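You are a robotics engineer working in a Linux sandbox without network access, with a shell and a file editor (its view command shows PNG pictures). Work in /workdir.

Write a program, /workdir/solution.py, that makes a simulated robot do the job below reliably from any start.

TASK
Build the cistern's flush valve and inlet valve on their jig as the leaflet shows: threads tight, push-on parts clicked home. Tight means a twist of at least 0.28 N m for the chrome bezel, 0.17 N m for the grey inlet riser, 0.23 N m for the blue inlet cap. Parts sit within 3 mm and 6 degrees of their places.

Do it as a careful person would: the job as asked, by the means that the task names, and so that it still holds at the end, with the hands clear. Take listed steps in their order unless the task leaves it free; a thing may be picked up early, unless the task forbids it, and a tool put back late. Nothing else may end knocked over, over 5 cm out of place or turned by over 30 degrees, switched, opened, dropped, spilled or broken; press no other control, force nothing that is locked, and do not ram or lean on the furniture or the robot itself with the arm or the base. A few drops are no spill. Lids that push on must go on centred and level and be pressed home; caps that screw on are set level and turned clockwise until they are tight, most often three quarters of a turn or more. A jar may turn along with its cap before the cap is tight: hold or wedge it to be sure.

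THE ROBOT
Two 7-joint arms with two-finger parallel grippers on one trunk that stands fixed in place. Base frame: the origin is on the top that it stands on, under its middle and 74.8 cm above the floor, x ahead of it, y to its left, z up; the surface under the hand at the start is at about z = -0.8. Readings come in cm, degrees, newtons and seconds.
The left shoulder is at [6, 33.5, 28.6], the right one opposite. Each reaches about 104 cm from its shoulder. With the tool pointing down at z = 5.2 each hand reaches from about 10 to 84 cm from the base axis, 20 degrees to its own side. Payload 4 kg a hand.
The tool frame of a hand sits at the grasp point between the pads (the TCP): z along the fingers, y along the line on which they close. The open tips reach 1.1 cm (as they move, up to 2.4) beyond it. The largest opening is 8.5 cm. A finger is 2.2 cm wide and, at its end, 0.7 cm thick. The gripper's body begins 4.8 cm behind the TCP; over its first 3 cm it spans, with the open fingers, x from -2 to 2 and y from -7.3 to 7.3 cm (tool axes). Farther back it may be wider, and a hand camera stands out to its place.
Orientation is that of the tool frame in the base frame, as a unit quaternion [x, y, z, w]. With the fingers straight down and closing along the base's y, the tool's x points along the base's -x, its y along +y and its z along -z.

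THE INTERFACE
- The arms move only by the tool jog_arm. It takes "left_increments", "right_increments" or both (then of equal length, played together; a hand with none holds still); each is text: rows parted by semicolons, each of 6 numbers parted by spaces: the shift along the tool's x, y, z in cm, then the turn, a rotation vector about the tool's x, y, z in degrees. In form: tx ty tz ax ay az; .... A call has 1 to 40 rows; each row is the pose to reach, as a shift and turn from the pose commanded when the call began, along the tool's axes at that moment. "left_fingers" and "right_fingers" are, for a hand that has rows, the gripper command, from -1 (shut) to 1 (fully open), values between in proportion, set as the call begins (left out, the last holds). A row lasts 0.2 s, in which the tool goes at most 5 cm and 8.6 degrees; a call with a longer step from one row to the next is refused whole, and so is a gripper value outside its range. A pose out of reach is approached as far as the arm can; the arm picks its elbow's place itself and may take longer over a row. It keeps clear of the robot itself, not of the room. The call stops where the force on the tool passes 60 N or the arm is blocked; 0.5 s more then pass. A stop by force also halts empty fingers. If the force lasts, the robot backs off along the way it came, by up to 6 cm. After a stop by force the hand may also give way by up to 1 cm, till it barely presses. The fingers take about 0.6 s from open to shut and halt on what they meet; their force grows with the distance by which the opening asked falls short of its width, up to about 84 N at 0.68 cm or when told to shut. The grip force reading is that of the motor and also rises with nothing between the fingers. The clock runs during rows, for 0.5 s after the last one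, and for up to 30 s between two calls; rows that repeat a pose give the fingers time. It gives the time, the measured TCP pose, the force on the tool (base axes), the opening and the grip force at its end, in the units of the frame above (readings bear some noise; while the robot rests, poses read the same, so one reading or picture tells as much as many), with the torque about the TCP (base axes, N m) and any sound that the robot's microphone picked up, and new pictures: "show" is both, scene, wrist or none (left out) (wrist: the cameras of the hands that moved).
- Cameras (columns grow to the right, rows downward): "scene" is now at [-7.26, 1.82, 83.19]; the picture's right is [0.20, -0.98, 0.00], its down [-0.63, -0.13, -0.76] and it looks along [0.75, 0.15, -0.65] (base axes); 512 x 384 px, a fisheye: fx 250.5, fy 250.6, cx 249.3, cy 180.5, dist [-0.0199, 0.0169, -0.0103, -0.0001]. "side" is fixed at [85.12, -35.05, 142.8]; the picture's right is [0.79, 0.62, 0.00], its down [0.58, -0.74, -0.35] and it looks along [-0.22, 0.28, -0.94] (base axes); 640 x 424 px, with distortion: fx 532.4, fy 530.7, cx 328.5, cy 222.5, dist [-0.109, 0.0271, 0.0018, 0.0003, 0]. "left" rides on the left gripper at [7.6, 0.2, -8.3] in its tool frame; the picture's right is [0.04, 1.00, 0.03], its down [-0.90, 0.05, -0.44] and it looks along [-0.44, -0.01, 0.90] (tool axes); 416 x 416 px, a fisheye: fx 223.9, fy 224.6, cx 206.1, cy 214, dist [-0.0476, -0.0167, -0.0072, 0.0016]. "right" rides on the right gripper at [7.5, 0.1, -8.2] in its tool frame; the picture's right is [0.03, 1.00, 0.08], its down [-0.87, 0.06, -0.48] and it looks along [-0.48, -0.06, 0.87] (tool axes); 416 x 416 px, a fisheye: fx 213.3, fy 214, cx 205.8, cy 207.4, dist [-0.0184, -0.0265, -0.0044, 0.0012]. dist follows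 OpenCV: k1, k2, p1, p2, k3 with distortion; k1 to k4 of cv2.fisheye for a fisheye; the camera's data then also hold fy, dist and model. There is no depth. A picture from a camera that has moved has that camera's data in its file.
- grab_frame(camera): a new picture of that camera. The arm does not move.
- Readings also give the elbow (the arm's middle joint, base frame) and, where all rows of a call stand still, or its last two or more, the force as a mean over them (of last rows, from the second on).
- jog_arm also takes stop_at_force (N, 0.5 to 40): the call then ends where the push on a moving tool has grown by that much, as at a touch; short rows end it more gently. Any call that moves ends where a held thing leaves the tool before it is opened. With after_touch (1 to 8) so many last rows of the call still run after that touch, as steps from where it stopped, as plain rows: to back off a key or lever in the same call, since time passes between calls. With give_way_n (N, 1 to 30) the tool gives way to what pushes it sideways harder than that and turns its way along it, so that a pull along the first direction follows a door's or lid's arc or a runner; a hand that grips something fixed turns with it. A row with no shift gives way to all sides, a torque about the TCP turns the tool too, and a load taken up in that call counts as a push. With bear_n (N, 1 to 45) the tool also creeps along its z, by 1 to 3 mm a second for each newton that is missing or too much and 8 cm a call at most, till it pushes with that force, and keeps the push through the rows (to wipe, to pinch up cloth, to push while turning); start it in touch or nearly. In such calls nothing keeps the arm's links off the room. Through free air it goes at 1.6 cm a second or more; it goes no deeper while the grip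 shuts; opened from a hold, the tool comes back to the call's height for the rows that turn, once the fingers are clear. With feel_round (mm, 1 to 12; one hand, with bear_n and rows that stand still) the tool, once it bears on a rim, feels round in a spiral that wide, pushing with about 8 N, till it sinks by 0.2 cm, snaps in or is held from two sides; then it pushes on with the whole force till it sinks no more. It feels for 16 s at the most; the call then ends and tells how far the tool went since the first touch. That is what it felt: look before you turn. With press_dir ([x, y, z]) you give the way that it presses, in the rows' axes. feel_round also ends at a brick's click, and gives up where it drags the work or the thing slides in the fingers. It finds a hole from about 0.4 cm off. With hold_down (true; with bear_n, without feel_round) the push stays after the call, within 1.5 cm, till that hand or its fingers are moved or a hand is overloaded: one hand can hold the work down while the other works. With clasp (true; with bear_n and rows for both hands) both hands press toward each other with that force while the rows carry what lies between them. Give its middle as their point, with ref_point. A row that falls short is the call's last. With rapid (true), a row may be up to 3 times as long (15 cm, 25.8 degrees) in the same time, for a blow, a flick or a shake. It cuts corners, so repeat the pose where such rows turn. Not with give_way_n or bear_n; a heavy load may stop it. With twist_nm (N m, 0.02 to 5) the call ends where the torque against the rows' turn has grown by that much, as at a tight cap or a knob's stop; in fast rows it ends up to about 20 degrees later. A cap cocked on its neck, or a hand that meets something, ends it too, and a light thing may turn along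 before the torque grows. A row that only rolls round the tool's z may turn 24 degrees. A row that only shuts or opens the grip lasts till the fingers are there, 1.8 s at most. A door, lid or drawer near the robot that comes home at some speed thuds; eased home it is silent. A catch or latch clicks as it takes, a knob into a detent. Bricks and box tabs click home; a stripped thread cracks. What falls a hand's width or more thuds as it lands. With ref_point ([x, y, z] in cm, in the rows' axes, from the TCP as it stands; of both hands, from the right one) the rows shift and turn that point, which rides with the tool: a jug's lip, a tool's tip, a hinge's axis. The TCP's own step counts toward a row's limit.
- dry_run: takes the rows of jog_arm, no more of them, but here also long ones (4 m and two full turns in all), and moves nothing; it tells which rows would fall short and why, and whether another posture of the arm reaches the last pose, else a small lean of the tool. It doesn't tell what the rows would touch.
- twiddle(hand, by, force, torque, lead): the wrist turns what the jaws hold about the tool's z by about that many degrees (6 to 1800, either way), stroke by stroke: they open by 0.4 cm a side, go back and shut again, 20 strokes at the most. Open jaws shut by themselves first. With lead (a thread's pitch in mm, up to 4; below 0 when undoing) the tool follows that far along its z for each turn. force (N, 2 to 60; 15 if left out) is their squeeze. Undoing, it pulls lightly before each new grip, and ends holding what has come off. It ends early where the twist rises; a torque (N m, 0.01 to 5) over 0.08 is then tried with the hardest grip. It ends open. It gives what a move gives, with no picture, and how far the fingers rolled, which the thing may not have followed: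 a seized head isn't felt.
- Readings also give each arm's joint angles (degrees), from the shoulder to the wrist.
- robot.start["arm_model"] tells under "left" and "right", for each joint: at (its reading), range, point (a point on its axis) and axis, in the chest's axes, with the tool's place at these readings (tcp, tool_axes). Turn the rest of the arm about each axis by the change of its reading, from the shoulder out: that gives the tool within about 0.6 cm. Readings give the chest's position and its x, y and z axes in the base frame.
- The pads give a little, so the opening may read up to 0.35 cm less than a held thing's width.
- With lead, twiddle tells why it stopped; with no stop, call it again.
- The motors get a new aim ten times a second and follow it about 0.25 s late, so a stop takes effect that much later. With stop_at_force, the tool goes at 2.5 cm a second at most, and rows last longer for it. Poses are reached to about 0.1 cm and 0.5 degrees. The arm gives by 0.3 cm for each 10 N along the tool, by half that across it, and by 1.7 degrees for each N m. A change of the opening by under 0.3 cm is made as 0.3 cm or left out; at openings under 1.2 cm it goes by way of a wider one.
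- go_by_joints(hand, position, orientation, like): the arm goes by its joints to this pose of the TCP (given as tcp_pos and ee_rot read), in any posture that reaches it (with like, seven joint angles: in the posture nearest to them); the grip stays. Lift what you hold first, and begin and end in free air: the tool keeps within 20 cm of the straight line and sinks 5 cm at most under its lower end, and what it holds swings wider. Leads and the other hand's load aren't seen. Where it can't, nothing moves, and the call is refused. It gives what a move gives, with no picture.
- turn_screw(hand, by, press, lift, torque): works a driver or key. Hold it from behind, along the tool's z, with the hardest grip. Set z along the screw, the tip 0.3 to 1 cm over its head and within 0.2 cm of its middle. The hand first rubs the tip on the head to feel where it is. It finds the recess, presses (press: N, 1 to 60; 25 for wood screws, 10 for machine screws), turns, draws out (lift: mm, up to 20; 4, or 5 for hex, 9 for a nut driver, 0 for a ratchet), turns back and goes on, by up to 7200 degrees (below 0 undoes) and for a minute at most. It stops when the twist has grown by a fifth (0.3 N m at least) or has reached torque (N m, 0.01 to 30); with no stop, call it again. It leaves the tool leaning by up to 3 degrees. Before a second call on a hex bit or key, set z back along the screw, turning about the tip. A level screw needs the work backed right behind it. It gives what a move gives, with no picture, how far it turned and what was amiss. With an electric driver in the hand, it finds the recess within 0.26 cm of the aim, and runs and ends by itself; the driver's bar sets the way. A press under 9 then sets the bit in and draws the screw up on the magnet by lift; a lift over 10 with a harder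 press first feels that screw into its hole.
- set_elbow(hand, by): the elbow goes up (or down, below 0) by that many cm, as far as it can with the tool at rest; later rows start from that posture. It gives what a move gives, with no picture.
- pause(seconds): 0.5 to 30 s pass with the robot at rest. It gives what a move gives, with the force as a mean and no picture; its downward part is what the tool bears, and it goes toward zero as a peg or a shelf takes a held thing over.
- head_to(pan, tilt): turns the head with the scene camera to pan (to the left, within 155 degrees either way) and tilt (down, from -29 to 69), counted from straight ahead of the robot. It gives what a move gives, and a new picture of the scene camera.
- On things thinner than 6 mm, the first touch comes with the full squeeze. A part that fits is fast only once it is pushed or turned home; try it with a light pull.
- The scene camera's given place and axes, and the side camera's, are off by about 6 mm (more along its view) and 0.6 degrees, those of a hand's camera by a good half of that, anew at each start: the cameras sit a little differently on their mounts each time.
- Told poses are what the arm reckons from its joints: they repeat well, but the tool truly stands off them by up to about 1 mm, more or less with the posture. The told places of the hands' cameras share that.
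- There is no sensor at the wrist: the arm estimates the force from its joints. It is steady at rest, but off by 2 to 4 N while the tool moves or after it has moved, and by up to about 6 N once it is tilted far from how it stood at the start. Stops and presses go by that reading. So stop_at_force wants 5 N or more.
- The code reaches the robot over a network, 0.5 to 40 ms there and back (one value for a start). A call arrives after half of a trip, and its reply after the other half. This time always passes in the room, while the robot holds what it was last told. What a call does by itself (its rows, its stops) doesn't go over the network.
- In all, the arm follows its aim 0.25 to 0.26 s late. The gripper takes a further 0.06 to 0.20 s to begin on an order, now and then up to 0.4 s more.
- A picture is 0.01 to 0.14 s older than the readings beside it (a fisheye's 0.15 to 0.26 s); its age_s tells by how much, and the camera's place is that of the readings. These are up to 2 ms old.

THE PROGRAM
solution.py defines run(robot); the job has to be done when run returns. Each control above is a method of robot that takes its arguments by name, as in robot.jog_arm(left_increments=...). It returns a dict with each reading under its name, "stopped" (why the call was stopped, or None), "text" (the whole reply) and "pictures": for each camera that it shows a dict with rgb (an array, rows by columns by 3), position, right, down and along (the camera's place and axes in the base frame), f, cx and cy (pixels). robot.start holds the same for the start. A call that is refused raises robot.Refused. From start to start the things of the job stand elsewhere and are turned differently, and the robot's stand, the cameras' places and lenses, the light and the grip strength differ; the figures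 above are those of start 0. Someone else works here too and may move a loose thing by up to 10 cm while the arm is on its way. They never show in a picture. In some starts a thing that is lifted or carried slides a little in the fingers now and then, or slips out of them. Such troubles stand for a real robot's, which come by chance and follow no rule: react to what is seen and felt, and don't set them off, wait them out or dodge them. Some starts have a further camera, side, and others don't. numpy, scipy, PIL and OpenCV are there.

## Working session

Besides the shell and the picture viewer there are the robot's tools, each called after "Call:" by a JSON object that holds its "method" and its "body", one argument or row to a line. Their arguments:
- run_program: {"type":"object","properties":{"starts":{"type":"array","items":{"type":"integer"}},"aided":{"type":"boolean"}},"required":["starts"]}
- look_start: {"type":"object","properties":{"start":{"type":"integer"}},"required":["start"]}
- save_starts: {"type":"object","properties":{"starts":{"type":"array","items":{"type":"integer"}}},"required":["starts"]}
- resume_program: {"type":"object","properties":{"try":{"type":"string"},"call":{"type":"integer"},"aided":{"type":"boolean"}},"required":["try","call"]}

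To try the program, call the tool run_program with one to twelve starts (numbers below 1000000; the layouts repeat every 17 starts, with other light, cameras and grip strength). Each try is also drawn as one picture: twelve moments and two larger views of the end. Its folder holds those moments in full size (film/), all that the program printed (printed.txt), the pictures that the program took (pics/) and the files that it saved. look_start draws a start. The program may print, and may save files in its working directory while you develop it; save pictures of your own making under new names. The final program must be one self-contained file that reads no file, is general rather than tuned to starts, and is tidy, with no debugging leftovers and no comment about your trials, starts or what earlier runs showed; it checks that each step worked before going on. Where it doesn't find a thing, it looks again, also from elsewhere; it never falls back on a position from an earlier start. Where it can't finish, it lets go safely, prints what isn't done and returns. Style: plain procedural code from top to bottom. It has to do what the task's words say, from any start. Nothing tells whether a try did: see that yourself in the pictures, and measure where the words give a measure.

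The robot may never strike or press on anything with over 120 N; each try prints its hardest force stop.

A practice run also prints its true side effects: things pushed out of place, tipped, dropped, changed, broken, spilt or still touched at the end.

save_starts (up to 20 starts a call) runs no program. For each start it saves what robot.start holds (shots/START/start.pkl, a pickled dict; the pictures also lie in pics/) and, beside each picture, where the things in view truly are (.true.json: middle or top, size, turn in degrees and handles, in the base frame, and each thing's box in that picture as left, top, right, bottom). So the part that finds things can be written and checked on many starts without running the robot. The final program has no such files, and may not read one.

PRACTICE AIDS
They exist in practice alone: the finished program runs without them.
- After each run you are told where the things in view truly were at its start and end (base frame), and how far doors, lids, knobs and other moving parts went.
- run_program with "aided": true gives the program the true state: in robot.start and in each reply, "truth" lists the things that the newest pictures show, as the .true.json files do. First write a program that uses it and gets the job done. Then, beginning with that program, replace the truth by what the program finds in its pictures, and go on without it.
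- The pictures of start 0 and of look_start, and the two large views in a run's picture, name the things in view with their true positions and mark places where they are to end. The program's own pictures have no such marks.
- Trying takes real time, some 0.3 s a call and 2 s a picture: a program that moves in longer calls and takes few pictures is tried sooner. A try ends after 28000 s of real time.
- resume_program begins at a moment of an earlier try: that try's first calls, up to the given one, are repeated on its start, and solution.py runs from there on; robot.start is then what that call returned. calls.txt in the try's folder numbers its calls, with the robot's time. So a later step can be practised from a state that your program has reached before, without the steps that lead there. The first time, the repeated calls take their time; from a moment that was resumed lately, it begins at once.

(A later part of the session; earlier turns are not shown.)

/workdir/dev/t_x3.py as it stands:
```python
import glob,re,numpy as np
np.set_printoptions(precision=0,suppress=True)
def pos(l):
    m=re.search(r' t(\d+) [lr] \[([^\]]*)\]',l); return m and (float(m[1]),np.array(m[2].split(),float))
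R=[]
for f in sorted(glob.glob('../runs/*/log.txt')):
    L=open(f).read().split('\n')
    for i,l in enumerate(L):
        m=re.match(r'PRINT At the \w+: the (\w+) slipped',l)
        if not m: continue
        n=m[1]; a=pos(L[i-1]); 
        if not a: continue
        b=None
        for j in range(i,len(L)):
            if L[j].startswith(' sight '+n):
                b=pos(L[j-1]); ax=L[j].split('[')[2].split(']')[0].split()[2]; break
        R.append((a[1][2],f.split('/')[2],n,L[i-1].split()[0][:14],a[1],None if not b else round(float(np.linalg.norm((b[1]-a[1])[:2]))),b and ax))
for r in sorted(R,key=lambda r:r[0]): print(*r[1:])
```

Call:
{"method": "run_program", "body": {
  "starts": [1082,1081,1069,1053,1044,1067,1030,1033,1034,1055,1060,1022]
}}

```text
start 1082: the program ran to its end; ended at 1839 s after 1294 calls; force stops 0; side effects: none; picture: runs/074_start1082/film.png
truly, at the start (base frame, cm): black base gasket middle [23.3, -0.5, 0.3]; red flush seal middle [22.0, 10.8, 0.3]; white overflow tube middle [26.2, 13.7, 5.1], turned 81.0 degrees; blue float middle [45.2, -3.6, 1.7], turned -7.0 degrees; green centre button middle [42.6, -16.7, 2.4], turned 177.0 degrees; black float cup middle [21.9, -9.5, 1.9], turned 153.0 degrees; yellow inlet filter middle [36.7, -9.0, 2.3], turned 103.0 degrees; orange diaphragm middle [36.5, -49.0, 0.3], turned 114.0 degrees; grey valve seat middle [14.8, -19.9, 2.1], turned -72.0 degrees; white valve tower middle [22.8, 28.3, 2.8], turned 42.0 degrees; chrome bezel middle [37.4, 25.5, 1.0], turned -140.0 degrees; teal ring button middle [24.3, -24.7, 0.6], turned -50.0 degrees; grey inlet riser middle [40.8, -33.0, 8.5], turned -96.0 degrees; blue inlet cap middle [29.2, -28.6, 1.5],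 turned 132.0 degrees; leaflet middle [60.0, -11.5, 12.3], turned -89.0 degrees
truly, at the end (base frame, cm): black base gasket middle [33.1, -5.5, 3.7]; red flush seal middle [33.2, -5.5, 5.4]; white overflow tube middle [33.1, -5.5, 9.4], turned 58.0 degrees; blue float middle [33.1, -5.5, 8.0], turned -11.0 degrees; green centre button middle [33.1, -5.5, 17.0], turned 167.0 degrees; black float cup middle [32.2, -15.0, 10.3], turned -128.0 degrees; yellow inlet filter middle [32.1, -15.0, 14.9], turned 83.0 degrees; orange diaphragm middle [32.2, -14.9, 16.4], turned -138.0 degrees; grey valve seat middle [33.2, -5.5, 3.4], turned -66.0 degrees; white valve tower middle [33.2, -5.5, 10.8], turned -100.0 degrees; chrome bezel middle [33.2, -5.5, 16.5], turned -91.0 degrees; teal ring button middle [33.2, -5.5, 17.8], turned -60.0 degrees; grey inlet riser middle [32.2, -15.0, 8.5], turned 101.0 degrees; blue inlet cap middle [32.2, -15.0, 15.7], turned 158.0 degrees

start 1081: the program ran to its end; ended at 1990 s after 1400 calls; force stops 0; side effects: none; picture: runs/074_start1081/film.png
truly, at the start (base frame, cm): black base gasket middle [50.8, 13.3, 0.1]; red flush seal middle [74.4, -24.2, 0.1]; white overflow tube middle [73.2, -2.1, 4.6], turned -117.0 degrees; blue float middle [95.6, -5.5, 1.4], turned -162.0 degrees; green centre button middle [76.2, 20.8, 2.0], turned 68.0 degrees; black float cup middle [49.0, -15.0, 1.6], turned -62.0 degrees; yellow inlet filter middle [24.7, -19.3, 1.3], turned -84.0 degrees; orange diaphragm middle [45.4, 5.4, 0.1], turned -67.0 degrees; grey valve seat middle [32.7, 8.4, 1.8], turned 22.0 degrees; white valve tower middle [82.1, -4.6, 2.4], turned -52.0 degrees; chrome bezel middle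 [16.7, -26.0, 0.7], turned -96.0 degrees; teal ring button middle [61.0, -8.0, 0.4], turned 43.0 degrees; grey inlet riser middle [24.1, -13.8, 7.7], turned 180.0 degrees; blue inlet cap middle [36.6, -10.9, 1.3], turned 44.0 degrees; leaflet middle [46.2, -30.9, 13.6], turned -180.0 degrees
truly, at the end (base frame, cm): black base gasket middle [50.4, -3.4, 3.2]; red flush seal middle [50.5, -3.5, 4.8]; white overflow tube middle [50.6, -3.4, 8.6], turned -154.0 degrees; blue float middle [50.6, -3.3, 7.3], turned -1.0 degrees; green centre button middle [50.6, -3.4, 15.7], turned -131.0 degrees; black float cup middle [41.7, -3.5, 9.4], turned -135.0 degrees; yellow inlet filter middle [41.7, -3.4, 13.7], turned 161.0 degrees; orange diaphragm middle [41.7, -3.4, 15.1], turned -138.0 degrees; white valve tower middle [50.5, -3.4, 9.9], turned -133.0 degrees; chrome bezel middle [50.5, -3.4, 15.2], turned 6.0 degrees; teal ring button middle [50.5, -3.4, 16.4], turned 135.0 degrees; grey inlet riser middle [41.7, -3.4, 7.7], turned 173.0 degrees; blue inlet cap middle [41.7, -3.4, 14.4], turned -79.0 degrees
At the cup: the cup slipped out of the fingers.

start 1069: the program ran to its end; ended at 2236 s after 1505 calls; force stops 0; side effects: none; picture: runs/074_start1069/film.png
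truly, at the start (base frame, cm): black base gasket middle [68.0, 9.5, -0.1]; red flush seal middle [29.8, 6.9, -0.1]; white overflow tube middle [61.4, -2.0, 4.6], turned -5.0 degrees; blue float middle [32.7, -16.0, 1.3], turned -7.0 degrees; green centre button middle [65.5, 8.9, 2.7], turned 129.0 degrees; black float cup middle [50.1, 4.4, 1.5], turned -84.0 degrees; yellow inlet filter middle [36.4, -1.5, 1.9], turned 162.0 degrees; orange diaphragm middle [64.1, -7.6, -0.1], turned 95.0 degrees; grey valve seat middle [35.3, 12.5, 1.7], turned -119.0 degrees; white valve tower middle [85.4, 6.2, 2.4], turned 75.0 degrees; chrome bezel middle [51.3, -13.0, 0.6], turned -88.0 degrees; teal ring button middle [16.1, 3.7, 0.2], turned -108.0 degrees; grey inlet riser middle [20.7, -14.6, 8.0], turned 178.0 degrees; blue inlet cap middle [14.4, -24.2, 1.1], turned -25.0 degrees; leaflet middle [43.4, -31.3, 12.1], turned 180.0 degrees
truly, at the end (base frame, cm): black base gasket middle [47.4, -4.9, 3.3]; red flush seal middle [47.4, -5.0, 4.9]; white overflow tube middle [47.4, -4.8, 8.9], turned -3.0 degrees; blue float middle [47.3, -4.8, 7.5], turned 0.0 degrees; green centre button middle [47.5, -4.9, 16.4], turned 72.0 degrees; black float cup middle [38.2, -4.6, 9.8], turned -174.0 degrees; yellow inlet filter middle [38.1, -4.6, 14.4], turned 55.0 degrees; orange diaphragm middle [38.0, -4.6, 15.8], turned -122.0 degrees; grey valve seat middle [47.4, -4.9, 3.0], turned -69.0 degrees; white valve tower middle [47.5, -4.9, 10.3], turned 163.0 degrees; chrome bezel middle [47.5, -4.9, 15.9], turned -15.0 degrees; teal ring button middle [47.5, -4.9, 17.2], turned -113.0 degrees; grey inlet riser middle [38.1, -4.6, 8.0], turned 57.0 degrees; blue inlet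 cap middle [38.1, -4.6, 15.1], turned 170.0 degrees
At the seat: the seat slipped out of the fingers.
At the filter: the filter is not where it was.

start 1053: the program ran to its end; ended at 1659 s after 1185 calls; force stops 0; side effects: none; picture: runs/074_start1053/film.png
truly, at the start (base frame, cm): black base gasket middle [10.0, -4.0, -0.2]; red flush seal middle [17.0, -13.5, -0.2]; white overflow tube middle [12.2, 17.5, 4.4], turned -32.0 degrees; blue float middle [24.3, -18.0, 1.1], turned -13.0 degrees; green centre button middle [10.8, 6.1, 1.8], turned 0.0 degrees; black float cup middle [-1.1, 17.4, 1.3], turned 90.0 degrees; yellow inlet filter middle [34.9, -25.7, 1.0], turned 53.0 degrees; orange diaphragm middle [39.2, -26.9, -0.2], turned -28.0 degrees; grey valve seat middle [51.8, -5.9, 1.5], turned 55.0 degrees; white valve tower middle [20.5, 1.9, 2.2], turned 49.0 degrees; chrome bezel middle [33.2, 5.6, 0.4], turned -72.0 degrees; teal ring button middle [42.3, -1.7, 0.1], turned -56.0 degrees; grey inlet riser middle [60.7, -16.2, 7.6], turned -38.0 degrees; blue inlet cap middle [31.5, -33.8, 1.0], turned 31.0 degrees; leaflet middle [64.7, 6.3, 11.9], turned -38.0 degrees
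truly, at the end (base frame, cm): black base gasket middle [33.4, -8.3, 3.0]; red flush seal middle [33.3, -8.3, 4.7]; white overflow tube middle [33.4, -8.3, 8.5], turned -43.0 degrees; blue float middle [33.4, -8.2, 7.1], turned -3.0 degrees; green centre button middle [33.4, -8.3, 15.8], turned -42.0 degrees; black float cup middle [40.5, -13.9, 9.4], turned -10.0 degrees; yellow inlet filter middle [40.5, -13.9, 13.8], turned 18.0 degrees; orange diaphragm middle [40.5, -13.9, 15.2], turned -29.0 degrees; grey valve seat middle [33.3, -8.3, 2.7], turned -1.0 degrees; white valve tower middle [33.3, -8.3, 9.9], turned 165.0 degrees; chrome bezel middle [33.3, -8.3, 15.3], turned 34.0 degrees; teal ring button middle [33.3, -8.3, 16.5], turned -90.0 degrees; grey inlet riser middle [40.5, -13.9, 7.6], turned -131.0 degrees; blue inlet cap middle [40.5, -13.9, 14.5], turned 125.0 degrees
At the bezel: the fingers do not hold the bezel.

start 1044: the program ran to its end; ended at 2049 s after 1467 calls; force stops 0; side effects: none; picture: runs/074_start1044/film.png
truly, at the start (base frame, cm): black base gasket middle [37.8, -21.1, 0.1]; red flush seal middle [58.4, 14.9, 0.1]; white overflow tube middle [23.6, -7.3, 4.7], turned -5.0 degrees; blue float middle [28.3, 28.3, 1.4], turned -5.0 degrees; green centre button middle [61.5, -0.3, 2.1], turned 109.0 degrees; black float cup middle [59.5, -10.0, 1.6], turned 84.0 degrees; yellow inlet filter middle [78.7, 25.9, 1.3], turned 1.0 degrees; orange diaphragm middle [82.4, -3.7, 0.1], turned 27.0 degrees; grey valve seat middle [42.6, 5.8, 1.8], turned 150.0 degrees; white valve tower middle [26.9, 6.5, 2.5], turned 167.0 degrees; chrome bezel middle [9.3, -11.0, 0.8], turned 171.0 degrees; teal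 ring button middle [72.5, -2.1, 0.4], turned -124.0 degrees; grey inlet riser middle [76.5, 19.9, 7.9], turned 5.0 degrees; blue inlet cap middle [88.2, 34.1, 1.3], turned -154.0 degrees; leaflet middle [53.7, 35.6, 12.5], turned 5.0 degrees
truly, at the end (base frame, cm): black base gasket middle [50.9, 7.4, 3.3]; red flush seal middle [51.1, 7.2, 5.0]; white overflow tube middle [51.1, 7.3, 8.8], turned 48.0 degrees; blue float middle [51.0, 7.3, 7.4], turned 51.0 degrees; green centre button middle [51.0, 7.3, 16.1], turned 145.0 degrees; black float cup middle [60.0, 8.1, 9.6], turned 94.0 degrees; yellow inlet filter middle [60.1, 8.1, 14.1], turned 101.0 degrees; orange diaphragm middle [60.1, 8.1, 15.5], turned -129.0 degrees; grey valve seat middle [51.0, 7.3, 3.1], turned 175.0 degrees; white valve tower middle [51.1, 7.3, 10.1], turned 145.0 degrees; chrome bezel middle [51.1, 7.3, 15.6], turned 94.0 degrees; teal ring button middle [51.1, 7.3, 16.8], turned -50.0 degrees; grey inlet riser middle [60.0, 8.0, 7.9], turned 139.0 degrees; blue inlet cap middle [60.0, 8.0, 14.8], turned -174.0 degrees
At the tube: the tube slipped out of the fingers.
At the diaphragm: the fingers do not hold the diaphragm.
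At the cap: the cap slipped out of the fingers.

start 1067: the program ran to its end; ended at 3313 s after 1901 calls; force stops 0; side effects: none; picture: runs/074_start1067/film.png
truly, at the start (base frame, cm): black base gasket middle [57.3, 7.9, 0.0]; red flush seal middle [48.1, 0.0, 0.0]; white overflow tube middle [55.0, -21.7, 4.6], turned -41.0 degrees; blue float middle [2.2, -10.8, 1.3], turned 167.0 degrees; green centre button middle [65.9, 9.9, 2.0], turned 75.0 degrees; black float cup middle [68.6, -35.4, 1.5], turned 172.0 degrees; yellow inlet filter middle [15.9, -8.6, 0.5], turned 132.0 degrees; orange diaphragm middle [28.3, -1.8, 0.1], turned 136.0 degrees; grey valve seat middle [33.7, -22.8, 1.7], turned -102.0 degrees; white valve tower middle [44.3, -21.2, 2.4], turned 161.0 degrees; chrome bezel middle [82.6, -23.4, 0.7], turned -37.0 degrees; teal ring button middle [16.0, -4.7, 0.3], turned -73.0 degrees; grey inlet riser middle [18.8, -18.2, 7.8], turned 170.0 degrees; blue inlet cap middle [21.4, -13.7, 1.2], turned 122.0 degrees; leaflet middle [41.3, -40.9, 13.0], turned 168.0 degrees
truly, at the end (base frame, cm): black base gasket middle [46.6, -12.4, 3.2]; red flush seal middle [46.7, -12.5, 4.9]; white overflow tube middle [46.7, -12.4, 8.6], turned -12.0 degrees; blue float middle [46.7, -12.4, 7.3], turned -145.0 degrees; green centre button middle [46.6, -12.4, 15.9], turned 40.0 degrees; black float cup middle [37.8, -10.8, 9.5], turned 89.0 degrees; yellow inlet filter middle [37.8, -10.8, 13.9], turned -6.0 degrees; orange diaphragm middle [37.9, -10.8, 15.3], turned 155.0 degrees; grey valve seat middle [46.6, -12.4, 3.0], turned -30.0 degrees; white valve tower middle [46.6, -12.4, 10.0], turned -6.0 degrees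; chrome bezel middle [46.6, -12.4, 15.4], turned 12.0 degrees; teal ring button middle [46.6, -12.4, 16.6], turned -74.0 degrees; grey inlet riser middle [37.8, -10.8, 7.8], turned -7.0 degrees; blue inlet cap middle [37.8, -10.8, 14.6], turned 83.0 degrees
At the filter: the filter is not to be seen.
At the filter: the filter is not to be seen.
At the filter: no hand can get at the filter.
At the filter: the filter is not to be seen.
At the tower: the tower slipped out of the fingers.
At the tower: the tower slipped out of the fingers.
At the filter: no hand can get at the filter.
At the filter: the filter is not to be seen.
At the diaphragm: the diaphragm lies otherwise than it seemed.

start 1030: the program ran to its end; ended at 2464 s after 1614 calls; force stops 1, the hardest at 63 N; side effects: none; picture: runs/074_start1030/film.png
truly, at the start (base frame, cm): black base gasket middle [50.8, 13.3, 0.1]; red flush seal middle [74.4, -24.2, 0.1]; white overflow tube middle [73.2, -2.1, 4.6], turned -117.0 degrees; blue float middle [95.6, -5.5, 1.4], turned -162.0 degrees; green centre button middle [76.2, 20.8, 2.0], turned 68.0 degrees; black float cup middle [49.0, -15.0, 1.6], turned -62.0 degrees; yellow inlet filter middle [24.7, -19.3, 1.3], turned -84.0 degrees; orange diaphragm middle [45.4, 5.4, 0.1], turned -67.0 degrees; grey valve seat middle [32.7, 8.4, 1.8], turned 22.0 degrees; white valve tower middle [82.1, -4.6, 2.4], turned -52.0 degrees; chrome bezel middle [16.7, -26.0, 0.7], turned -96.0 degrees; teal ring button middle [61.0, -8.0, 0.4], turned 43.0 degrees; grey inlet riser middle [24.1, -13.8, 7.7], turned 180.0 degrees; blue inlet cap middle [36.6, -10.9, 1.3], turned 44.0 degrees; leaflet middle [46.2, -31.3, 13.6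], turned 180.0 degrees
truly, at the end (base frame, cm): black base gasket middle [50.5, -3.4, 3.2]; red flush seal middle [50.6, -3.5, 4.8]; white overflow tube middle [50.6, -3.5, 8.6], turned -131.0 degrees; blue float middle [50.6, -3.5, 7.3], turned -91.0 degrees; green centre button middle [50.6, -3.5, 15.7], turned -124.0 degrees; black float cup middle [41.8, -3.4, 9.4], turned 17.0 degrees; yellow inlet filter middle [41.7, -3.4, 13.7], turned 165.0 degrees; orange diaphragm middle [41.7, -3.4, 15.1], turned -138.0 degrees; grey valve seat middle [50.6, -3.5, 3.0], turned -8.0 degrees; white valve tower middle [50.6, -3.5, 9.9], turned -95.0 degrees; chrome bezel middle [50.6, -3.5, 15.2], turned 41.0 degrees; teal ring button middle [50.6, -3.5, 16.4], turned 133.0 degrees; grey inlet riser middle [41.7, -3.4, 7.7], turned -157.0 degrees; blue inlet cap middle [41.7, -3.4, 14.4], turned -80.0 degrees
At the float: the tower lies otherwise than it seemed.
At the float: the float slipped out of the fingers.
At the tower: the tower slipped out of the fingers.
At the tower: the tower slipped out of the fingers.

start 1033: the program ran to its end; ended at 2035 s after 1382 calls; force stops 0; side effects: none; picture: runs/074_start1033/film.png
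truly, at the start (base frame, cm): black base gasket middle [57.3, 7.9, 0.0]; red flush seal middle [48.1, 0.0, 0.0]; white overflow tube middle [55.0, -21.7, 4.6], turned -41.0 degrees; blue float middle [2.2, -10.8, 1.3], turned 167.0 degrees; green centre button middle [65.8, 9.9, 2.0], turned 75.0 degrees; black float cup middle [68.6, -35.4, 1.5], turned 172.0 degrees; yellow inlet filter middle [11.1, -7.4, 0.5], turned 100.0 degrees; orange diaphragm middle [28.3, -1.8, 0.1], turned 136.0 degrees; grey valve seat middle [33.7, -22.8, 1.7], turned -102.0 degrees; white valve tower middle [44.3, -21.2, 2.4], turned 161.0 degrees; chrome bezel middle [82.6, -23.3, 0.7], turned -37.0 degrees; teal ring button middle [16.0, -4.7, 0.3], turned -73.0 degrees; grey inlet riser middle [18.8, -18.2, 7.8], turned 170.0 degrees; blue inlet cap middle [21.4, -13.7, 1.2], turned 122.0 degrees; leaflet middle [41.3, -40.9, 13.0], turned 168.0 degrees
truly, at the end (base frame, cm): black base gasket middle [46.6, -12.4, 3.2]; white overflow tube middle [46.7, -12.4, 8.6], turned -11.0 degrees; blue float middle [46.7, -12.3, 7.3], turned -112.0 degrees; green centre button middle [46.7, -12.4, 15.9], turned 68.0 degrees; black float cup middle [37.7, -10.9, 9.5], turned -92.0 degrees; yellow inlet filter middle [37.8, -10.8, 13.9], turned -68.0 degrees; orange diaphragm middle [37.7, -10.9, 15.3], turned 101.0 degrees; grey valve seat middle [46.6, -12.4, 3.0], turned -27.0 degrees; white valve tower middle [46.6, -12.4, 10.0], turned -1.0 degrees; chrome bezel middle [46.6, -12.4, 15.4], turned 23.0 degrees; teal ring button middle [46.6, -12.4, 16.6], turned 16.0 degrees; grey inlet riser middle [37.8, -10.8, 7.8], turned -6.0 degrees; blue inlet cap middle [37.8, -10.8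, 14.6], turned 80.0 degrees
At the bezel: the bezel slipped out of the fingers.
At the bezel: the bezel is not where it was.
At the filter: the filter slipped out of the fingers.

start 1034: the program ran to its end; ended at 2409 s after 1589 calls; force stops 0; side effects: none; picture: runs/074_start1034/film.png
truly, at the start (base frame, cm): black base gasket middle [34.3, -23.6, -0.4]; red flush seal middle [43.2, 2.9, -0.4]; white overflow tube middle [18.8, -6.7, 4.4], turned 127.0 degrees; blue float middle [10.4, -4.7, 1.0], turned 142.0 degrees; green centre button middle [37.3, -0.9, 1.7], turned -136.0 degrees; black float cup middle [45.6, -16.8, 1.2], turned -84.0 degrees; yellow inlet filter middle [55.0, -26.8, 0.9], turned -84.0 degrees; orange diaphragm middle [53.1, -19.3, -0.3], turned 73.0 degrees; grey valve seat middle [38.9, -15.1, 1.4], turned 115.0 degrees; white valve tower middle [19.5, 19.3, 2.1], turned -179.0 degrees; chrome bezel middle [17.9, 0.5, 0.3], turned -16.0 degrees; teal ring button middle [60.2, -15.9, 0.0], turned -101.0 degrees; grey inlet riser middle [72.4, -4.0, 7.7], turned -14.0 degrees; blue inlet cap middle [67.8, -17.0, 0.9], turned -9.0 degrees; leaflet middle [62.6, 17.8, 11.6], turned -18.0 degrees
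truly, at the end (base frame, cm): black base gasket middle [44.3, -7.6, 3.0]; red flush seal middle [44.2, -7.7, 4.7]; white overflow tube middle [44.3, -7.6, 8.6], turned 137.0 degrees; blue float middle [44.2, -7.6, 7.2], turned -161.0 degrees; green centre button middle [44.2, -7.5, 16.1], turned 163.0 degrees; black float cup middle [53.3, -9.8, 9.5], turned -29.0 degrees; yellow inlet filter middle [53.2, -9.9, 14.0], turned -79.0 degrees; orange diaphragm middle [53.2, -9.8, 15.5], turned 48.0 degrees; grey valve seat middle [44.2, -7.6, 2.7], turned 70.0 degrees; white valve tower middle [44.2, -7.6, 10.0], turned -163.0 degrees; chrome bezel middle [44.2, -7.6, 15.6], turned -142.0 degrees; teal ring button middle [44.2, -7.6, 16.9], turned -31.0 degrees; grey inlet riser middle [53.2, -9.9, 7.7], turned 155.0 degrees; blue inlet cap middle [53.2, -9.9, 14.8], turned -140.0 degrees
At the tower: the tower slipped out of the fingers.
At the tower: the tower lies otherwise than it seemed.
At the tower: the tower slipped out of the fingers.
At the riser: the riser slipped out of the fingers.
At the riser: the riser is not where it was.

start 1055: the program ran to its end; ended at 1885 s after 1313 calls; force stops 0; side effects: none; picture: runs/074_start1055/film.png
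truly, at the start (base frame, cm): black base gasket middle [38.3, -13.7, -0.4]; red flush seal middle [16.2, 26.5, -0.4]; white overflow tube middle [21.9, 10.9, 4.1], turned -35.0 degrees; blue float middle [30.4, 25.8, 0.9], turned -93.0 degrees; green centre button middle [43.8, 1.0, 1.5], turned 151.0 degrees; black float cup middle [17.2, -6.6, 1.1], turned 90.0 degrees; yellow inlet filter middle [26.2, -32.0, 0.7], turned 76.0 degrees; orange diaphragm middle [25.0, -20.6, -0.4], turned 47.0 degrees; grey valve seat middle [45.3, 28.1, 1.3], turned -49.0 degrees; white valve tower middle [28.5, 41.2, 1.9], turned -47.0 degrees; chrome bezel middle [45.4, 39.2, 0.2], turned 86.0 degrees; teal ring button middle [32.1, -22.1, -0.1], turned 90.0 degrees; grey inlet riser middle [42.4, -27.4, 7.2], turned -86.0 degrees; blue inlet cap middle [13.8, -18.6, 0.7], turned 144.0 degrees; leaflet middle [60.0, -12.4, 12.9], turned -90.0 degrees
truly, at the end (base frame, cm): black base gasket middle [30.2, -1.6, 2.7]; red flush seal middle [30.4, -1.8, 4.4]; white overflow tube middle [30.3, -1.8, 8.1], turned -62.0 degrees; blue float middle [30.3, -1.8, 6.8], turned -68.0 degrees; green centre button middle [30.3, -1.7, 15.2], turned 154.0 degrees; black float cup middle [30.9, -10.5, 8.9], turned 20.0 degrees; yellow inlet filter middle [30.9, -10.5, 13.3], turned 85.0 degrees; orange diaphragm middle [30.9, -10.5, 14.7], turned 54.0 degrees; grey valve seat middle [30.3, -1.7, 2.5], turned -124.0 degrees; white valve tower middle [30.3, -1.7, 9.4], turned 25.0 degrees; chrome bezel middle [30.3, -1.7, 14.8], turned -176.0 degrees; teal ring button middle [30.3, -1.7, 15.9], turned 90.0 degrees; grey inlet riser middle [30.8, -10.6, 7.2], turned -151.0 degrees;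 blue inlet cap middle [30.8, -10.6, 14.0], turned -120.0 degrees

start 1060: the program ran to its end; ended at 1924 s after 1420 calls; force stops 0; side effects: none; picture: runs/074_start1060/film.png
truly, at the start (base frame, cm): black base gasket middle [30.5, -24.6, 0.1]; red flush seal middle [48.7, -15.7, 0.1]; white overflow tube middle [39.6, 29.1, 4.9], turned 25.0 degrees; blue float middle [31.8, 36.6, 1.5], turned 28.0 degrees; green centre button middle [34.0, 21.2, 0.7], turned -85.0 degrees; black float cup middle [34.5, 3.6, 1.7], turned 63.0 degrees; yellow inlet filter middle [57.6, -39.3, 1.3], turned 114.0 degrees; orange diaphragm middle [16.3, 13.9, 0.1], turned 20.0 degrees; grey valve seat middle [25.3, -15.8, 1.9], turned -73.0 degrees; white valve tower middle [12.3, -7.7, 2.6], turned 125.0 degrees; chrome bezel middle [61.2, -29.2, 0.8], turned -149.0 degrees; teal ring button middle [20.7, 23.8, 0.4], turned 45.0 degrees; grey inlet riser middle [52.6, -28.8, 8.3], turned -75.0 degrees; blue inlet cap middle [44.4, -33.6, 1.3], turned -70.0 degrees; leaflet middle [62.6, -1.8, 12.5], turned -67.0 degrees
truly, at the end (base frame, cm): black base gasket middle [35.6, -5.9, 3.5]; red flush seal middle [35.6, -6.0, 5.2]; white overflow tube middle [35.7, -6.0, 9.2], turned -25.0 degrees; blue float middle [35.6, -6.0, 7.8], turned -46.0 degrees; green centre button middle [35.6, -5.9, 16.8], turned 151.0 degrees; black float cup middle [38.1, -15.0, 10.1], turned -32.0 degrees; yellow inlet filter middle [38.0, -15.1, 14.7], turned -112.0 degrees; orange diaphragm middle [38.1, -15.0, 16.2], turned 0.0 degrees; grey valve seat middle [35.6, -5.9, 3.2], turned -64.0 degrees; white valve tower middle [35.6, -5.9, 10.6], turned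 -107.0 degrees; chrome bezel middle [35.6, -5.9, 16.3], turned -144.0 degrees; teal ring button middle [35.6, -5.9, 17.6], turned 10.0 degrees; grey inlet riser middle [38.1, -15.1, 8.3], turned 134.0 degrees; blue inlet cap middle [38.1, -15.1, 15.5], turned -138.0 degrees
At the tower: it does not go in.
At the button: the button is not where it was.

start 1022: the program ran to its end; ended at 1885 s after 1340 calls; force stops 0; side effects: none; picture: runs/074_start1022/film.png
truly, at the start (base frame, cm): black base gasket middle [56.8, 12.3, -0.2]; red flush seal middle [72.2, 18.2, -0.2]; white overflow tube middle [40.6, -8.2, 4.6], turned -113.0 degrees; blue float middle [76.2, -16.0, 1.2], turned 132.0 degrees; green centre button middle [45.6, 0.4, 2.7], turned -165.0 degrees; black float cup middle [57.4, -11.6, 1.4], turned -170.0 degrees; yellow inlet filter middle [35.8, 3.3, 1.0], turned -97.0 degrees; orange diaphragm middle [30.3, -3.1, -0.1], turned 90.0 degrees; grey valve seat middle [45.8, 13.9, 1.6], turned 9.0 degrees; white valve tower middle [73.0, 27.0, 2.3], turned 148.0 degrees; chrome bezel middle [85.0, -3.2, 0.5], turned -59.0 degrees; teal ring button middle [34.4, 22.4, 0.2], turned -13.0 degrees; grey inlet riser middle [27.4, -13.5, 7.9], turned -176.0 degrees; blue inlet cap middle [18.1, 20.4, 1.0], turned -69.0 degrees; leaflet middle [42.8, -30.9, 12.7], turned -176.0 degrees
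truly, at the end (base frame, cm): black base gasket middle [53.1, -1.3, 3.2]; red flush seal middle [53.1, -1.3, 4.9]; white overflow tube middle [53.1, -1.3, 8.9], turned -93.0 degrees; blue float middle [53.1, -1.4, 7.5], turned -65.0 degrees; green centre button middle [53.2, -1.3, 16.4], turned -162.0 degrees; black float cup middle [43.7, -2.0, 9.7], turned -94.0 degrees; yellow inlet filter middle [43.7, -2.0, 14.4], turned -76.0 degrees; orange diaphragm middle [43.7, -2.0, 15.8], turned 90.0 degrees; grey valve seat middle [53.1, -1.3, 2.9], turned -27.0 degrees; white valve tower middle [53.2, -1.3, 10.2], turned -17.0 degrees; chrome bezel middle [53.2, -1.3, 15.9], turned 171.0 degrees; teal ring button middle [53.2, -1.3, 17.2], turned -29.0 degrees; grey inlet riser middle [43.7, -1.9, 8.0], turned -172.0 degrees; blue inlet cap middle [43.7, -1.9, 15.1], turned 1.0 degrees
At the diaphragm: the fingers do not hold the diaphragm.
```

```bash
cd /workdir/dev; python3 t_x3.py | grep 074_; grep -n -i -B6 -A3 'force' ../runs/074_start1030/log.txt | cut -c1-260 | head -40; echo; grep -n -v '^   ' ../runs/074_start1060/log.txt | grep -B9 -A12 'does not go in' | cut -c1-200
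```

```text
074_start1030 tower trace<go_joint [72. 27.  9.] 11 0.
074_start1033 filter trace<go_joint [24.  1. 10.] 2 1.
074_start1044 cap trace<go_joint [ 62. -12.  10.] 7 0.
074_start1069 seat trace<go_joint [39.  9. 10.] 0 1.
074_start1034 tower pick<put_aside [ 25. -17.  10.] 3 0.
074_start1034 tower trace<go_joint [ 9. 14. 11.] 24 0.
074_start1033 bezel trace<go_joint [33.  5. 14.] 2 1.
074_start1081 cup trace<go_joint [ 44. -14.  15.] 5 1.
074_start1030 float trace<go_joint [59.  4. 15.] 10 1.
074_start1044 tube trace<go_joint [41. -1. 15.] 3 1.
074_start1067 tower pick<build_in< [41.  5. 16.] 13 0.
074_start1034 riser trace<go_joint [24. -9. 16.] 11 -0.03
074_start1030 tower go_joints<rout [35.  9. 20.] 35 0.
074_start1067 tower trace<go_joint [42.  3. 20.] 2 1.
259-   go_joints<route<travel<set t442 r [34.27  9.96 11.48]  F [1.5 0.5 0.9] Tz-0.05 w 1.81 82.7 e[ 3 -1 -1]  
260-   trace<go_joints<route<trav t445 r [22.69 12.99 13.19]  F [ 1.8 -0.6 -0.9] Tz0.04 w 1.81 82.4 e[-8 -2  5]  
261-   go_joints<route<travel<set t446 r [22.71 12.99 13.15]  F [ 0.  -1.8  0.7] Tz0.09 w 1.81 82.2 e[-6 -2  1]  
262-   glide<set_down<put_aside t447 r [23.   13.75 11.13]  F [ 0.7 -4.5 52.8] Tz0.01 w 1.81 82.2 e[ 23  74 299]  
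263-   wait<look<set_down<put_asi t448 r [23.01 13.75 11.13]  F [ 0.8 -4.2 52.4] Tz0.01 w 1.81 82.4 e[ 24  74 299]  
264- load tube [-1.07  0.07  6.87] moved [0.41 0.07 0.5 ] [ 0.35 -0.06  0.1 ] score 0.25
265:   glide<set_down<put_aside t449 r [22.64 14.07 11.02]  F [-0.4 -1.1 -0.3] Tz0.04 w 1.81 83.1 e[0 0 0] the force on the tool passed its limit at 63 N (the readings are from after the stop); the commanded pose is n 
266-   glide<lower<set_down t450 r [22.6  14.11 11.02]  F [-1.5 -0.7 -0.9] Tz0.05 w 1.81 82.8 e[0 0 0] STOP 
267-   set_fingers<release<set_do t451 r [22.59 14.11 11.02]  F [-1.3 -0.5 -1.6] Tz0.03 w 3.55 0.1 e[-1  0  0]  
268-   release<set_down<put_aside t453 r [22.63 14.15 18.04]  F [ 1.7 -2.1 -0.5] Tz0.04 w 3.55 0.0 e[3 4 2]  

336:PRINT The float is in place.
345: sight tower [ 0.01  0.08 -0.  ] [-0.57  0.82  0.  ] score 0.77
350: load tower [5.56 0.03 4.6 ] moved [ 0.03  0.03 -0.02] [-0.04 -0.02  0.09] score 0.79
367: load tower [5.51 0.08 4.6 ] moved [-0.05  0.05  0.01] [ 0.03 -0.03 -0.06] score 0.69
380: home tube [-0.06  0.04  0.  ] score 0.64
385: sight tower [ 0.03 -0.02  0.  ] [0. 0. 1.] score 0.64
390: load tower [0.07 0.04 8.71] moved [-0.01  0.04 -0.  ] [ 0.02 -0.02 -0.  ] score 0.63
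399: load tower [ 0.01 -0.03  8.71] moved [-0.06 -0.07 -0.  ] [ 0.06  0.03 -0.  ] score 0.33
400: home tower [-0.  0.  0.] score 0.04
552:PRINT At the tower: it does not go in.
560: load tower [0.09 0.04 8.71] moved [ 0.08  0.06 -0.  ] [-0.04 -0.    0.  ] score 0.42
580: at_home tower NO
584: home tube [ 0.08 -0.02  0.  ] score 0.66
593: sight tower [-0.05 -0.04 -0.  ] [0. 0. 1.] score 0.63
598: load tower [-0.    0.02  8.76] moved [-0.01  0.02  0.  ] [0.07 0.03 0.  ] score 0.63
607: load tower [-0.    0.02  8.76] moved [ 0. -0. -0.] [ 0.   -0.01 -0.  ] score 0.65
608: home tower [0.   0.01 0.  ] score 0.04
657: at_home tower [ 0.   -0.02  0.1 ] [-0.18  0.3  57.  ] score 0.60
663: home tower [0.   0.01 0.  ] score 0.68
674:DONE tower ['snap', 'pop', 'snap', 'pop', 'snap', 'pop', 'snap'] t839
675:PRINT The tower is in place.
683: sight bezel [ 0.08 -0.09  0.  ] [0. 0. 1.] score 0.80
```

```bash
cd /workdir/dev; grep -n -E 'PRINT At|filter' ../runs/074_start1067/log.txt | cut -c1-200; ls ../runs/074_start1067/v*.pkl | sed 's/.*\///;s/.pkl//' | grep filter | tr '\n' ' ' | sed 's/-filter//g'
```

```text
117:PRINT At the filter: the filter is not to be seen.
175:PRINT At the filter: the filter is not to be seen.
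282:PRINT At the filter: no hand can get at the filter.
339:PRINT At the filter: the filter is not to be seen.
702:PRINT At the tower: the tower slipped out of the fingers.
740:PRINT At the tower: the tower slipped out of the fingers.
1392:PRINT At the filter: no hand can get at the filter.
1408: at_home filter NO
1446: at_home filter NO
1447:PRINT At the filter: the filter is not to be seen.
1463: at_home filter NO
1504: at_home filter NO
1509: sight filter [ 0.08  0.02 -0.  ] [-0.1  -0.97  0.21] score 0.52
1514: load filter [-1.92  0.05  2.86] moved [-0.03  0.05 -0.  ] [0.01 0.   0.02] score 0.49
1530: load filter [-1.91  0.04  2.86] moved [ 0.   -0.01 -0.  ] [ 0.01 -0.01  0.01] score 0.51
1543: sight filter [ 0.05 -0.01  0.  ] [0. 0. 1.] score 0.61
1548: load filter [ 0.01 -0.03  4.3 ] moved [-0.02 -0.03 -0.  ] [ 0.01 -0.   -0.  ] score 0.35
1555: load filter [ 0.03 -0.    4.3 ] moved [0.02 0.02 0.  ] [-0. -0.  0.] score 0.43
1556: home filter [-0.    0.03  0.  ] score 0.58
1579: at_home filter [0.   0.04 0.01] [ 0.06  0.18 57.  ] score 0.60
1581:DONE filter [] t2941
1582:PRINT The filter is in place.
1588:PRINT At the diaphragm: the diaphragm lies otherwise than it seemed.
v018_closeups v019_closeups v020_closeups v021_overview v022_overview v023_overview v024_overview v025_overview v026_overview v027_overview v028_overview v029_closeups v030_closeups v031_closeups v032_closeups v033_closeups v034_overview v035_overview v036_overview v037_overview v038_overview v039_overview v040_overview v041_overview v042_closeups v043_closeups v044_closeups v045_closeups v046_closeups v047_closeups v048_overview v049_overview v050_overview v051_overview v052_overview v053_overview v054_overview v055_overview v056_closeups v057_closeups v058_closeups v059_closeups v060_closeups v061_closeups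 v062_overview v063_overview v064_overview v065_overview v066_overview v067_overview v068_overview v069_overview v070_closeups v071_closeups v072_closeups v073_closeups v074_closeups v075_overview v076_overview v077_overview v078_overview v079_overview v080_overview v081_overview v082_overview v083_closeups v084_closeups v085_closeups v086_closeups v087_closeups v088_closeups v089_overview v090_overview v091_overview v092_overview v093_overview v094_overview v095_overview v096_overview v097_closeups v098_closeups v099_closeups v183_closeups v184_closeups v185_closeups v186_overview v187_overview v188_overview v189_overview v190_overview v191_overview v192_overview v193_overview v194_closeups v195_closeups v196_closeups v197_closeups v198_closeups v199_closeups v200_overview v201_overview v202_overview v203_overview v204_overview v205_overview v206_overview v207_overview v208_closeups v209_closeups v210_closeups v211_takehold v212_takehold v213_setdown v214_takehold v215_takehold v216_putin v217_putin 
```

```bash
cd /workdir/dev; wc -l p*.py; cat p7_handle.py
```

```text
    81 p0_head.py
    48 p0b_shapes.py
    66 p1_arm.py
   331 p2_motion.py
   244 p3_see.py
   254 p4_room.py
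   271 p5_parts.py
   261 p6_plan.py
   192 p7_handle.py
   353 p8_mount.py
   186 p9_run.py
    12 pr.py
  2299 total
# ---------------------------------------------------------------- picking up and setting down

def held_part(hand):
    load, (position, axes) = world["held"][hand], pose_of(hand)
    return {"foot": position + axes @ load["foot"], "axis": axes @ load["axis"]}


def holding(load, part, axes):
    """The pose nearest to these axes in which the tool has the load at the part's place."""
    axes = swing(axes @ load["axis"], part["axis"]) @ axes
    return part["foot"] - axes @ load["foot"], axes


def creep(hand, height, step=0.15):
    """Goes down to this height in small steps. Returns False as soon as a light touch holds the tool up."""
    while aim_of(hand)[0][2] > height + 0.01:
        reply = shift(hand, -min(step, aim_of(hand)[0][2] - height) * UP)
        if reply["stopped"] or pose_of(hand)[0][2] > aim_of(hand)[0][2] + 0.13:
            return False
    return True


def back_off(hand, height):
    """Goes straight up to this height. A touch shifts the arm's aim, so it is taken afresh from the readings."""
    shift(hand, (height - aim_of(hand)[0][2]) * UP, step=1.5)
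    world["aims"][hand] = None


def draw_back():
    """Takes the hand straight up to where it came down from."""
    if world["retreat"]:
        hand, height = world["retreat"]
        back_off(hand, max(height, pose_of(hand)[0][2]))


def lower(hand, position, axes=None, force=7.0):
    """Goes down to a pose or until something is in the way. Returns by how much it fell short."""
    glide(hand, position, axes, step=1.0, stop_at_force=force)
    return pose_of(hand)[0][2] - position[2]


def sight(name, views):
    """The loose part's place as close views show it. Where they fit poorly, it may lie on another face."""
    images, screens = [likeness(view, name) for view in views], screens_for(name)
    part = polish(name, rate(name, world["parts"][name], views, images, screens), views, images, screens)
    rival = part["score"] < 0.5 and search(name, views, middle_of(name, part), 3)
    return rival if rival and rival["score"] > max(part["score"], 0.25) + 0.2 else part


def sight_load(hand, view, carried=True):
    """Measures in a picture how the load sits in the fingers. Once carried, it may have slid or turned in them.

    The gasket is pulled out of round and centres itself on the fingers.
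    """
    load, (position, axes) = world["held"][hand], pose_of(hand)
    if load["name"] == "gasket":
        load["foot"] = UP * (load["foot"] @ load["axis"]) / load["axis"][2]
        return 1.0
    body, pose = body_of(load["name"]), pose_from(held_part(hand))
    pads = position + (tip_reach(load["width"]) - 0.6) * axes[:, 2]
    best = fit([view], body, pose, (0.1, 0.1, 0.02, 0.2, 0.3, 0.2, 0), frame=axes, pivot=pads)
    best_score = edge_score([view], body, best)
    slides = itertools.product((-0.5, 0, 0.5), (0, 0.5), (-7, 0, 7))
    for x, z, turn in slides if carried and load["name"] not in RUBBER else ():
        guess = (pads + axes @ [x, 0, z] + turned(turn * axes[:, 1]) @ (pose[0] - pads),
                 turned(turn * axes[:, 1]) @ pose[1], pose[2])
        guess = fit([view], body, guess, (0.3, 0.1, 0.3, 0.5, 3, 0.5, 0), frame=axes, pivot=pads,
                    reaches=(6, 4, 3, 2, 1.5))
        score = 0.72 * edge_score([view], body, guess) - 0.002 * angle_between(guess[1][:, 2], pose[1][:, 2])
        if score > best_score:
            best, best_score = guess, score
    load.update(in_tool({"foot": best[0], "axis": best[1][:, 2]}, position, axes))
    load["lost"] = load["name"] in RUBBER and best_score < 0.22
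    return best_score


def grips_load(hand):
    load = world["held"][hand]
    firm = load["name"] in RUBBER or grip_force(hand) > 5.0
    return firm and abs(opening(hand) - load["width"] + 0.15) < 0.45 and not load.get("lost")


def check_grip(hand):
    if not grips_load(hand):
        raise Trouble("the fingers do not hold the %s" % world["held"][hand]["name"])


def take_hold(grip):
    """Grips a part, after a look at it from just above. What that look shows clearly need not be sought again."""
    hand, load = grip["hand"], dict(grip["load"])
    name = world["handled"] = load["name"]
    set_fingers(hand, max(grip["width"], 3.5))
    travel(hand, grip["position"] + grip["rise"] * UP, grip["axes"])
    expected, part = world["parts"][name], sight(name, [look(hand)])
    if part["score"] < 0.25:
        raise Trouble("the %s is not where it was" % name)
    world["parts"][name] = part
    if np.linalg.norm(part["foot"] - expected["foot"]) > 1.0 or angle_between(part["axis"], expected["axis"]) > 12:
        world["handled"] = None if part["score"] > 0.7 else name
        raise Trouble("the %s lies otherwise than it seemed" % name)
    position, axes = holding(load, part, grip["axes"])
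    glide(hand, position + (grip["rise"] - 2.0) * UP, axes, width=grip["width"], hold=1)
    feel_ground = name in RUBBER and part["axis"] @ axes[:, 2] < -0.999
    if lower(hand, position + 0.15 * feel_ground * UP, axes) > 0.2:
        raise Trouble("something is in the fingers' way at the %s" % name)
    if feel_ground:
        creep(hand, position[2] - 0.9)
        part["foot"][2] = pose_of(hand)[0][2] - tip_reach(opening(hand))
        position[2] = part["foot"][2] + tip_reach(load["width"] - GRIPS[name][3]) - 0.06 * (name == "gasket")
        glide(hand, position, axes)
    set_fingers(hand, load["width"] - GRIPS[name][3])
    world["held"][hand] = dict(load, **in_tool(part, *pose_of(hand)))
    world["held"][hand]["foot"][1] = -load["axis"][1] * load["width"] / 2
    sight_load(hand, look(hand), carried=False)
    check_grip(hand)
    del world["parts"][name]


def pick(grip):
    take_hold(grip)
    shift(grip["hand"], grip["rise"] * UP, step=1.5)
    check_grip(grip["hand"])


def release(hand, width, rise):
    """Opens the fingers and goes up. The part is noted where it was let go."""
    name, part = world["held"][hand]["name"], held_part(hand)
    del world["held"][hand]
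    world["parts"][name] = part
    set_fingers(hand, width)
    shift(hand, rise * UP, step=1.5)


def set_down(hand, tilt):
    """Puts the load on a free spot of the bench, its axis so far from upright."""
    load = world["held"][hand]
    name = load["name"]
    down = plan_setting_down(hand, load, tilt, free_spots(name), may_drop=True)
    if down is None:
        raise Trouble("there is no place for the %s" % name)
    axis = down["axes"] @ load["axis"]
    place = {"foot": resting(name, down["spot"], axis), "axis": axis}
    travel(hand, down["position"] + down["rise"] * UP, down["axes"])
    glide(hand, down["position"] + 2.0 * UP, down["axes"], step=1.5)
    sight_load(hand, look(hand))
    check_grip(hand)
    if name in LIMP:
        # A limp ring clings to a pad's edge, unless the upright fingers' tips go down past it to the bench.
        load.update(axis=-UP, foot=np.r_[load["foot"][:2], tip_reach(opening(hand)) - 0.1])
    position, axes = holding(load, place, down["axes"])
    glide(hand, position + 0.9 * UP, axes)
    lower(hand, position - 0.1 * UP, axes, 5.0)
    release(hand, down["width"], down["rise"])
    world["parts"][name] = {"foot": resting(name, place["foot"], UP), "axis": UP} if tilt < 45 else place


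def hindrances(name):
    """The loose neighbours without which a hand would get at the part."""
    present, here = world["parts"], middle_of(name, world["parts"][name])
    neighbours = sorted(set(loose_parts()) - {name}, key=lambda n: np.linalg.norm(middle_of(n, present[n]) - here))[:4]
    for count in range(1, len(neighbours) + 1):
        world["parts"] = {n: part for n, part in present.items() if n not in neighbours[:count]}
        free = plan_direct(name) or plan_transfer(name)
        world["parts"] = present
        if free:
            return neighbours[:count][::-1]
    return []


def first_transfer(names):
    return next(filter(None, (plan_transfer(name) for name in names if not parts_on(name))), None)


def put_aside(name):
    """One step toward having the part stand free: moves it to a free spot, or else what is in the way."""
    grip = None
    for room in (ROOM, NO_ROOM):
        world["room"] = room
        grip = grip or first_transfer([name] + parts_on(name)) or first_transfer(hindrances(name))
    world["room"] = ROOM
    if grip is None:
        world["handled"] = (parts_on(name) + [name])[0]
        raise Trouble("no hand can get at the %s" % world["handled"])
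    if "drag" in grip:
        take_hold(grip)
        shift(grip["hand"], grip["drag"], step=0.5)
        release(grip["hand"], grip["width"], grip["rise"])
    else:
        pick(grip)
        set_down(grip["hand"], grip["tilt"])
```

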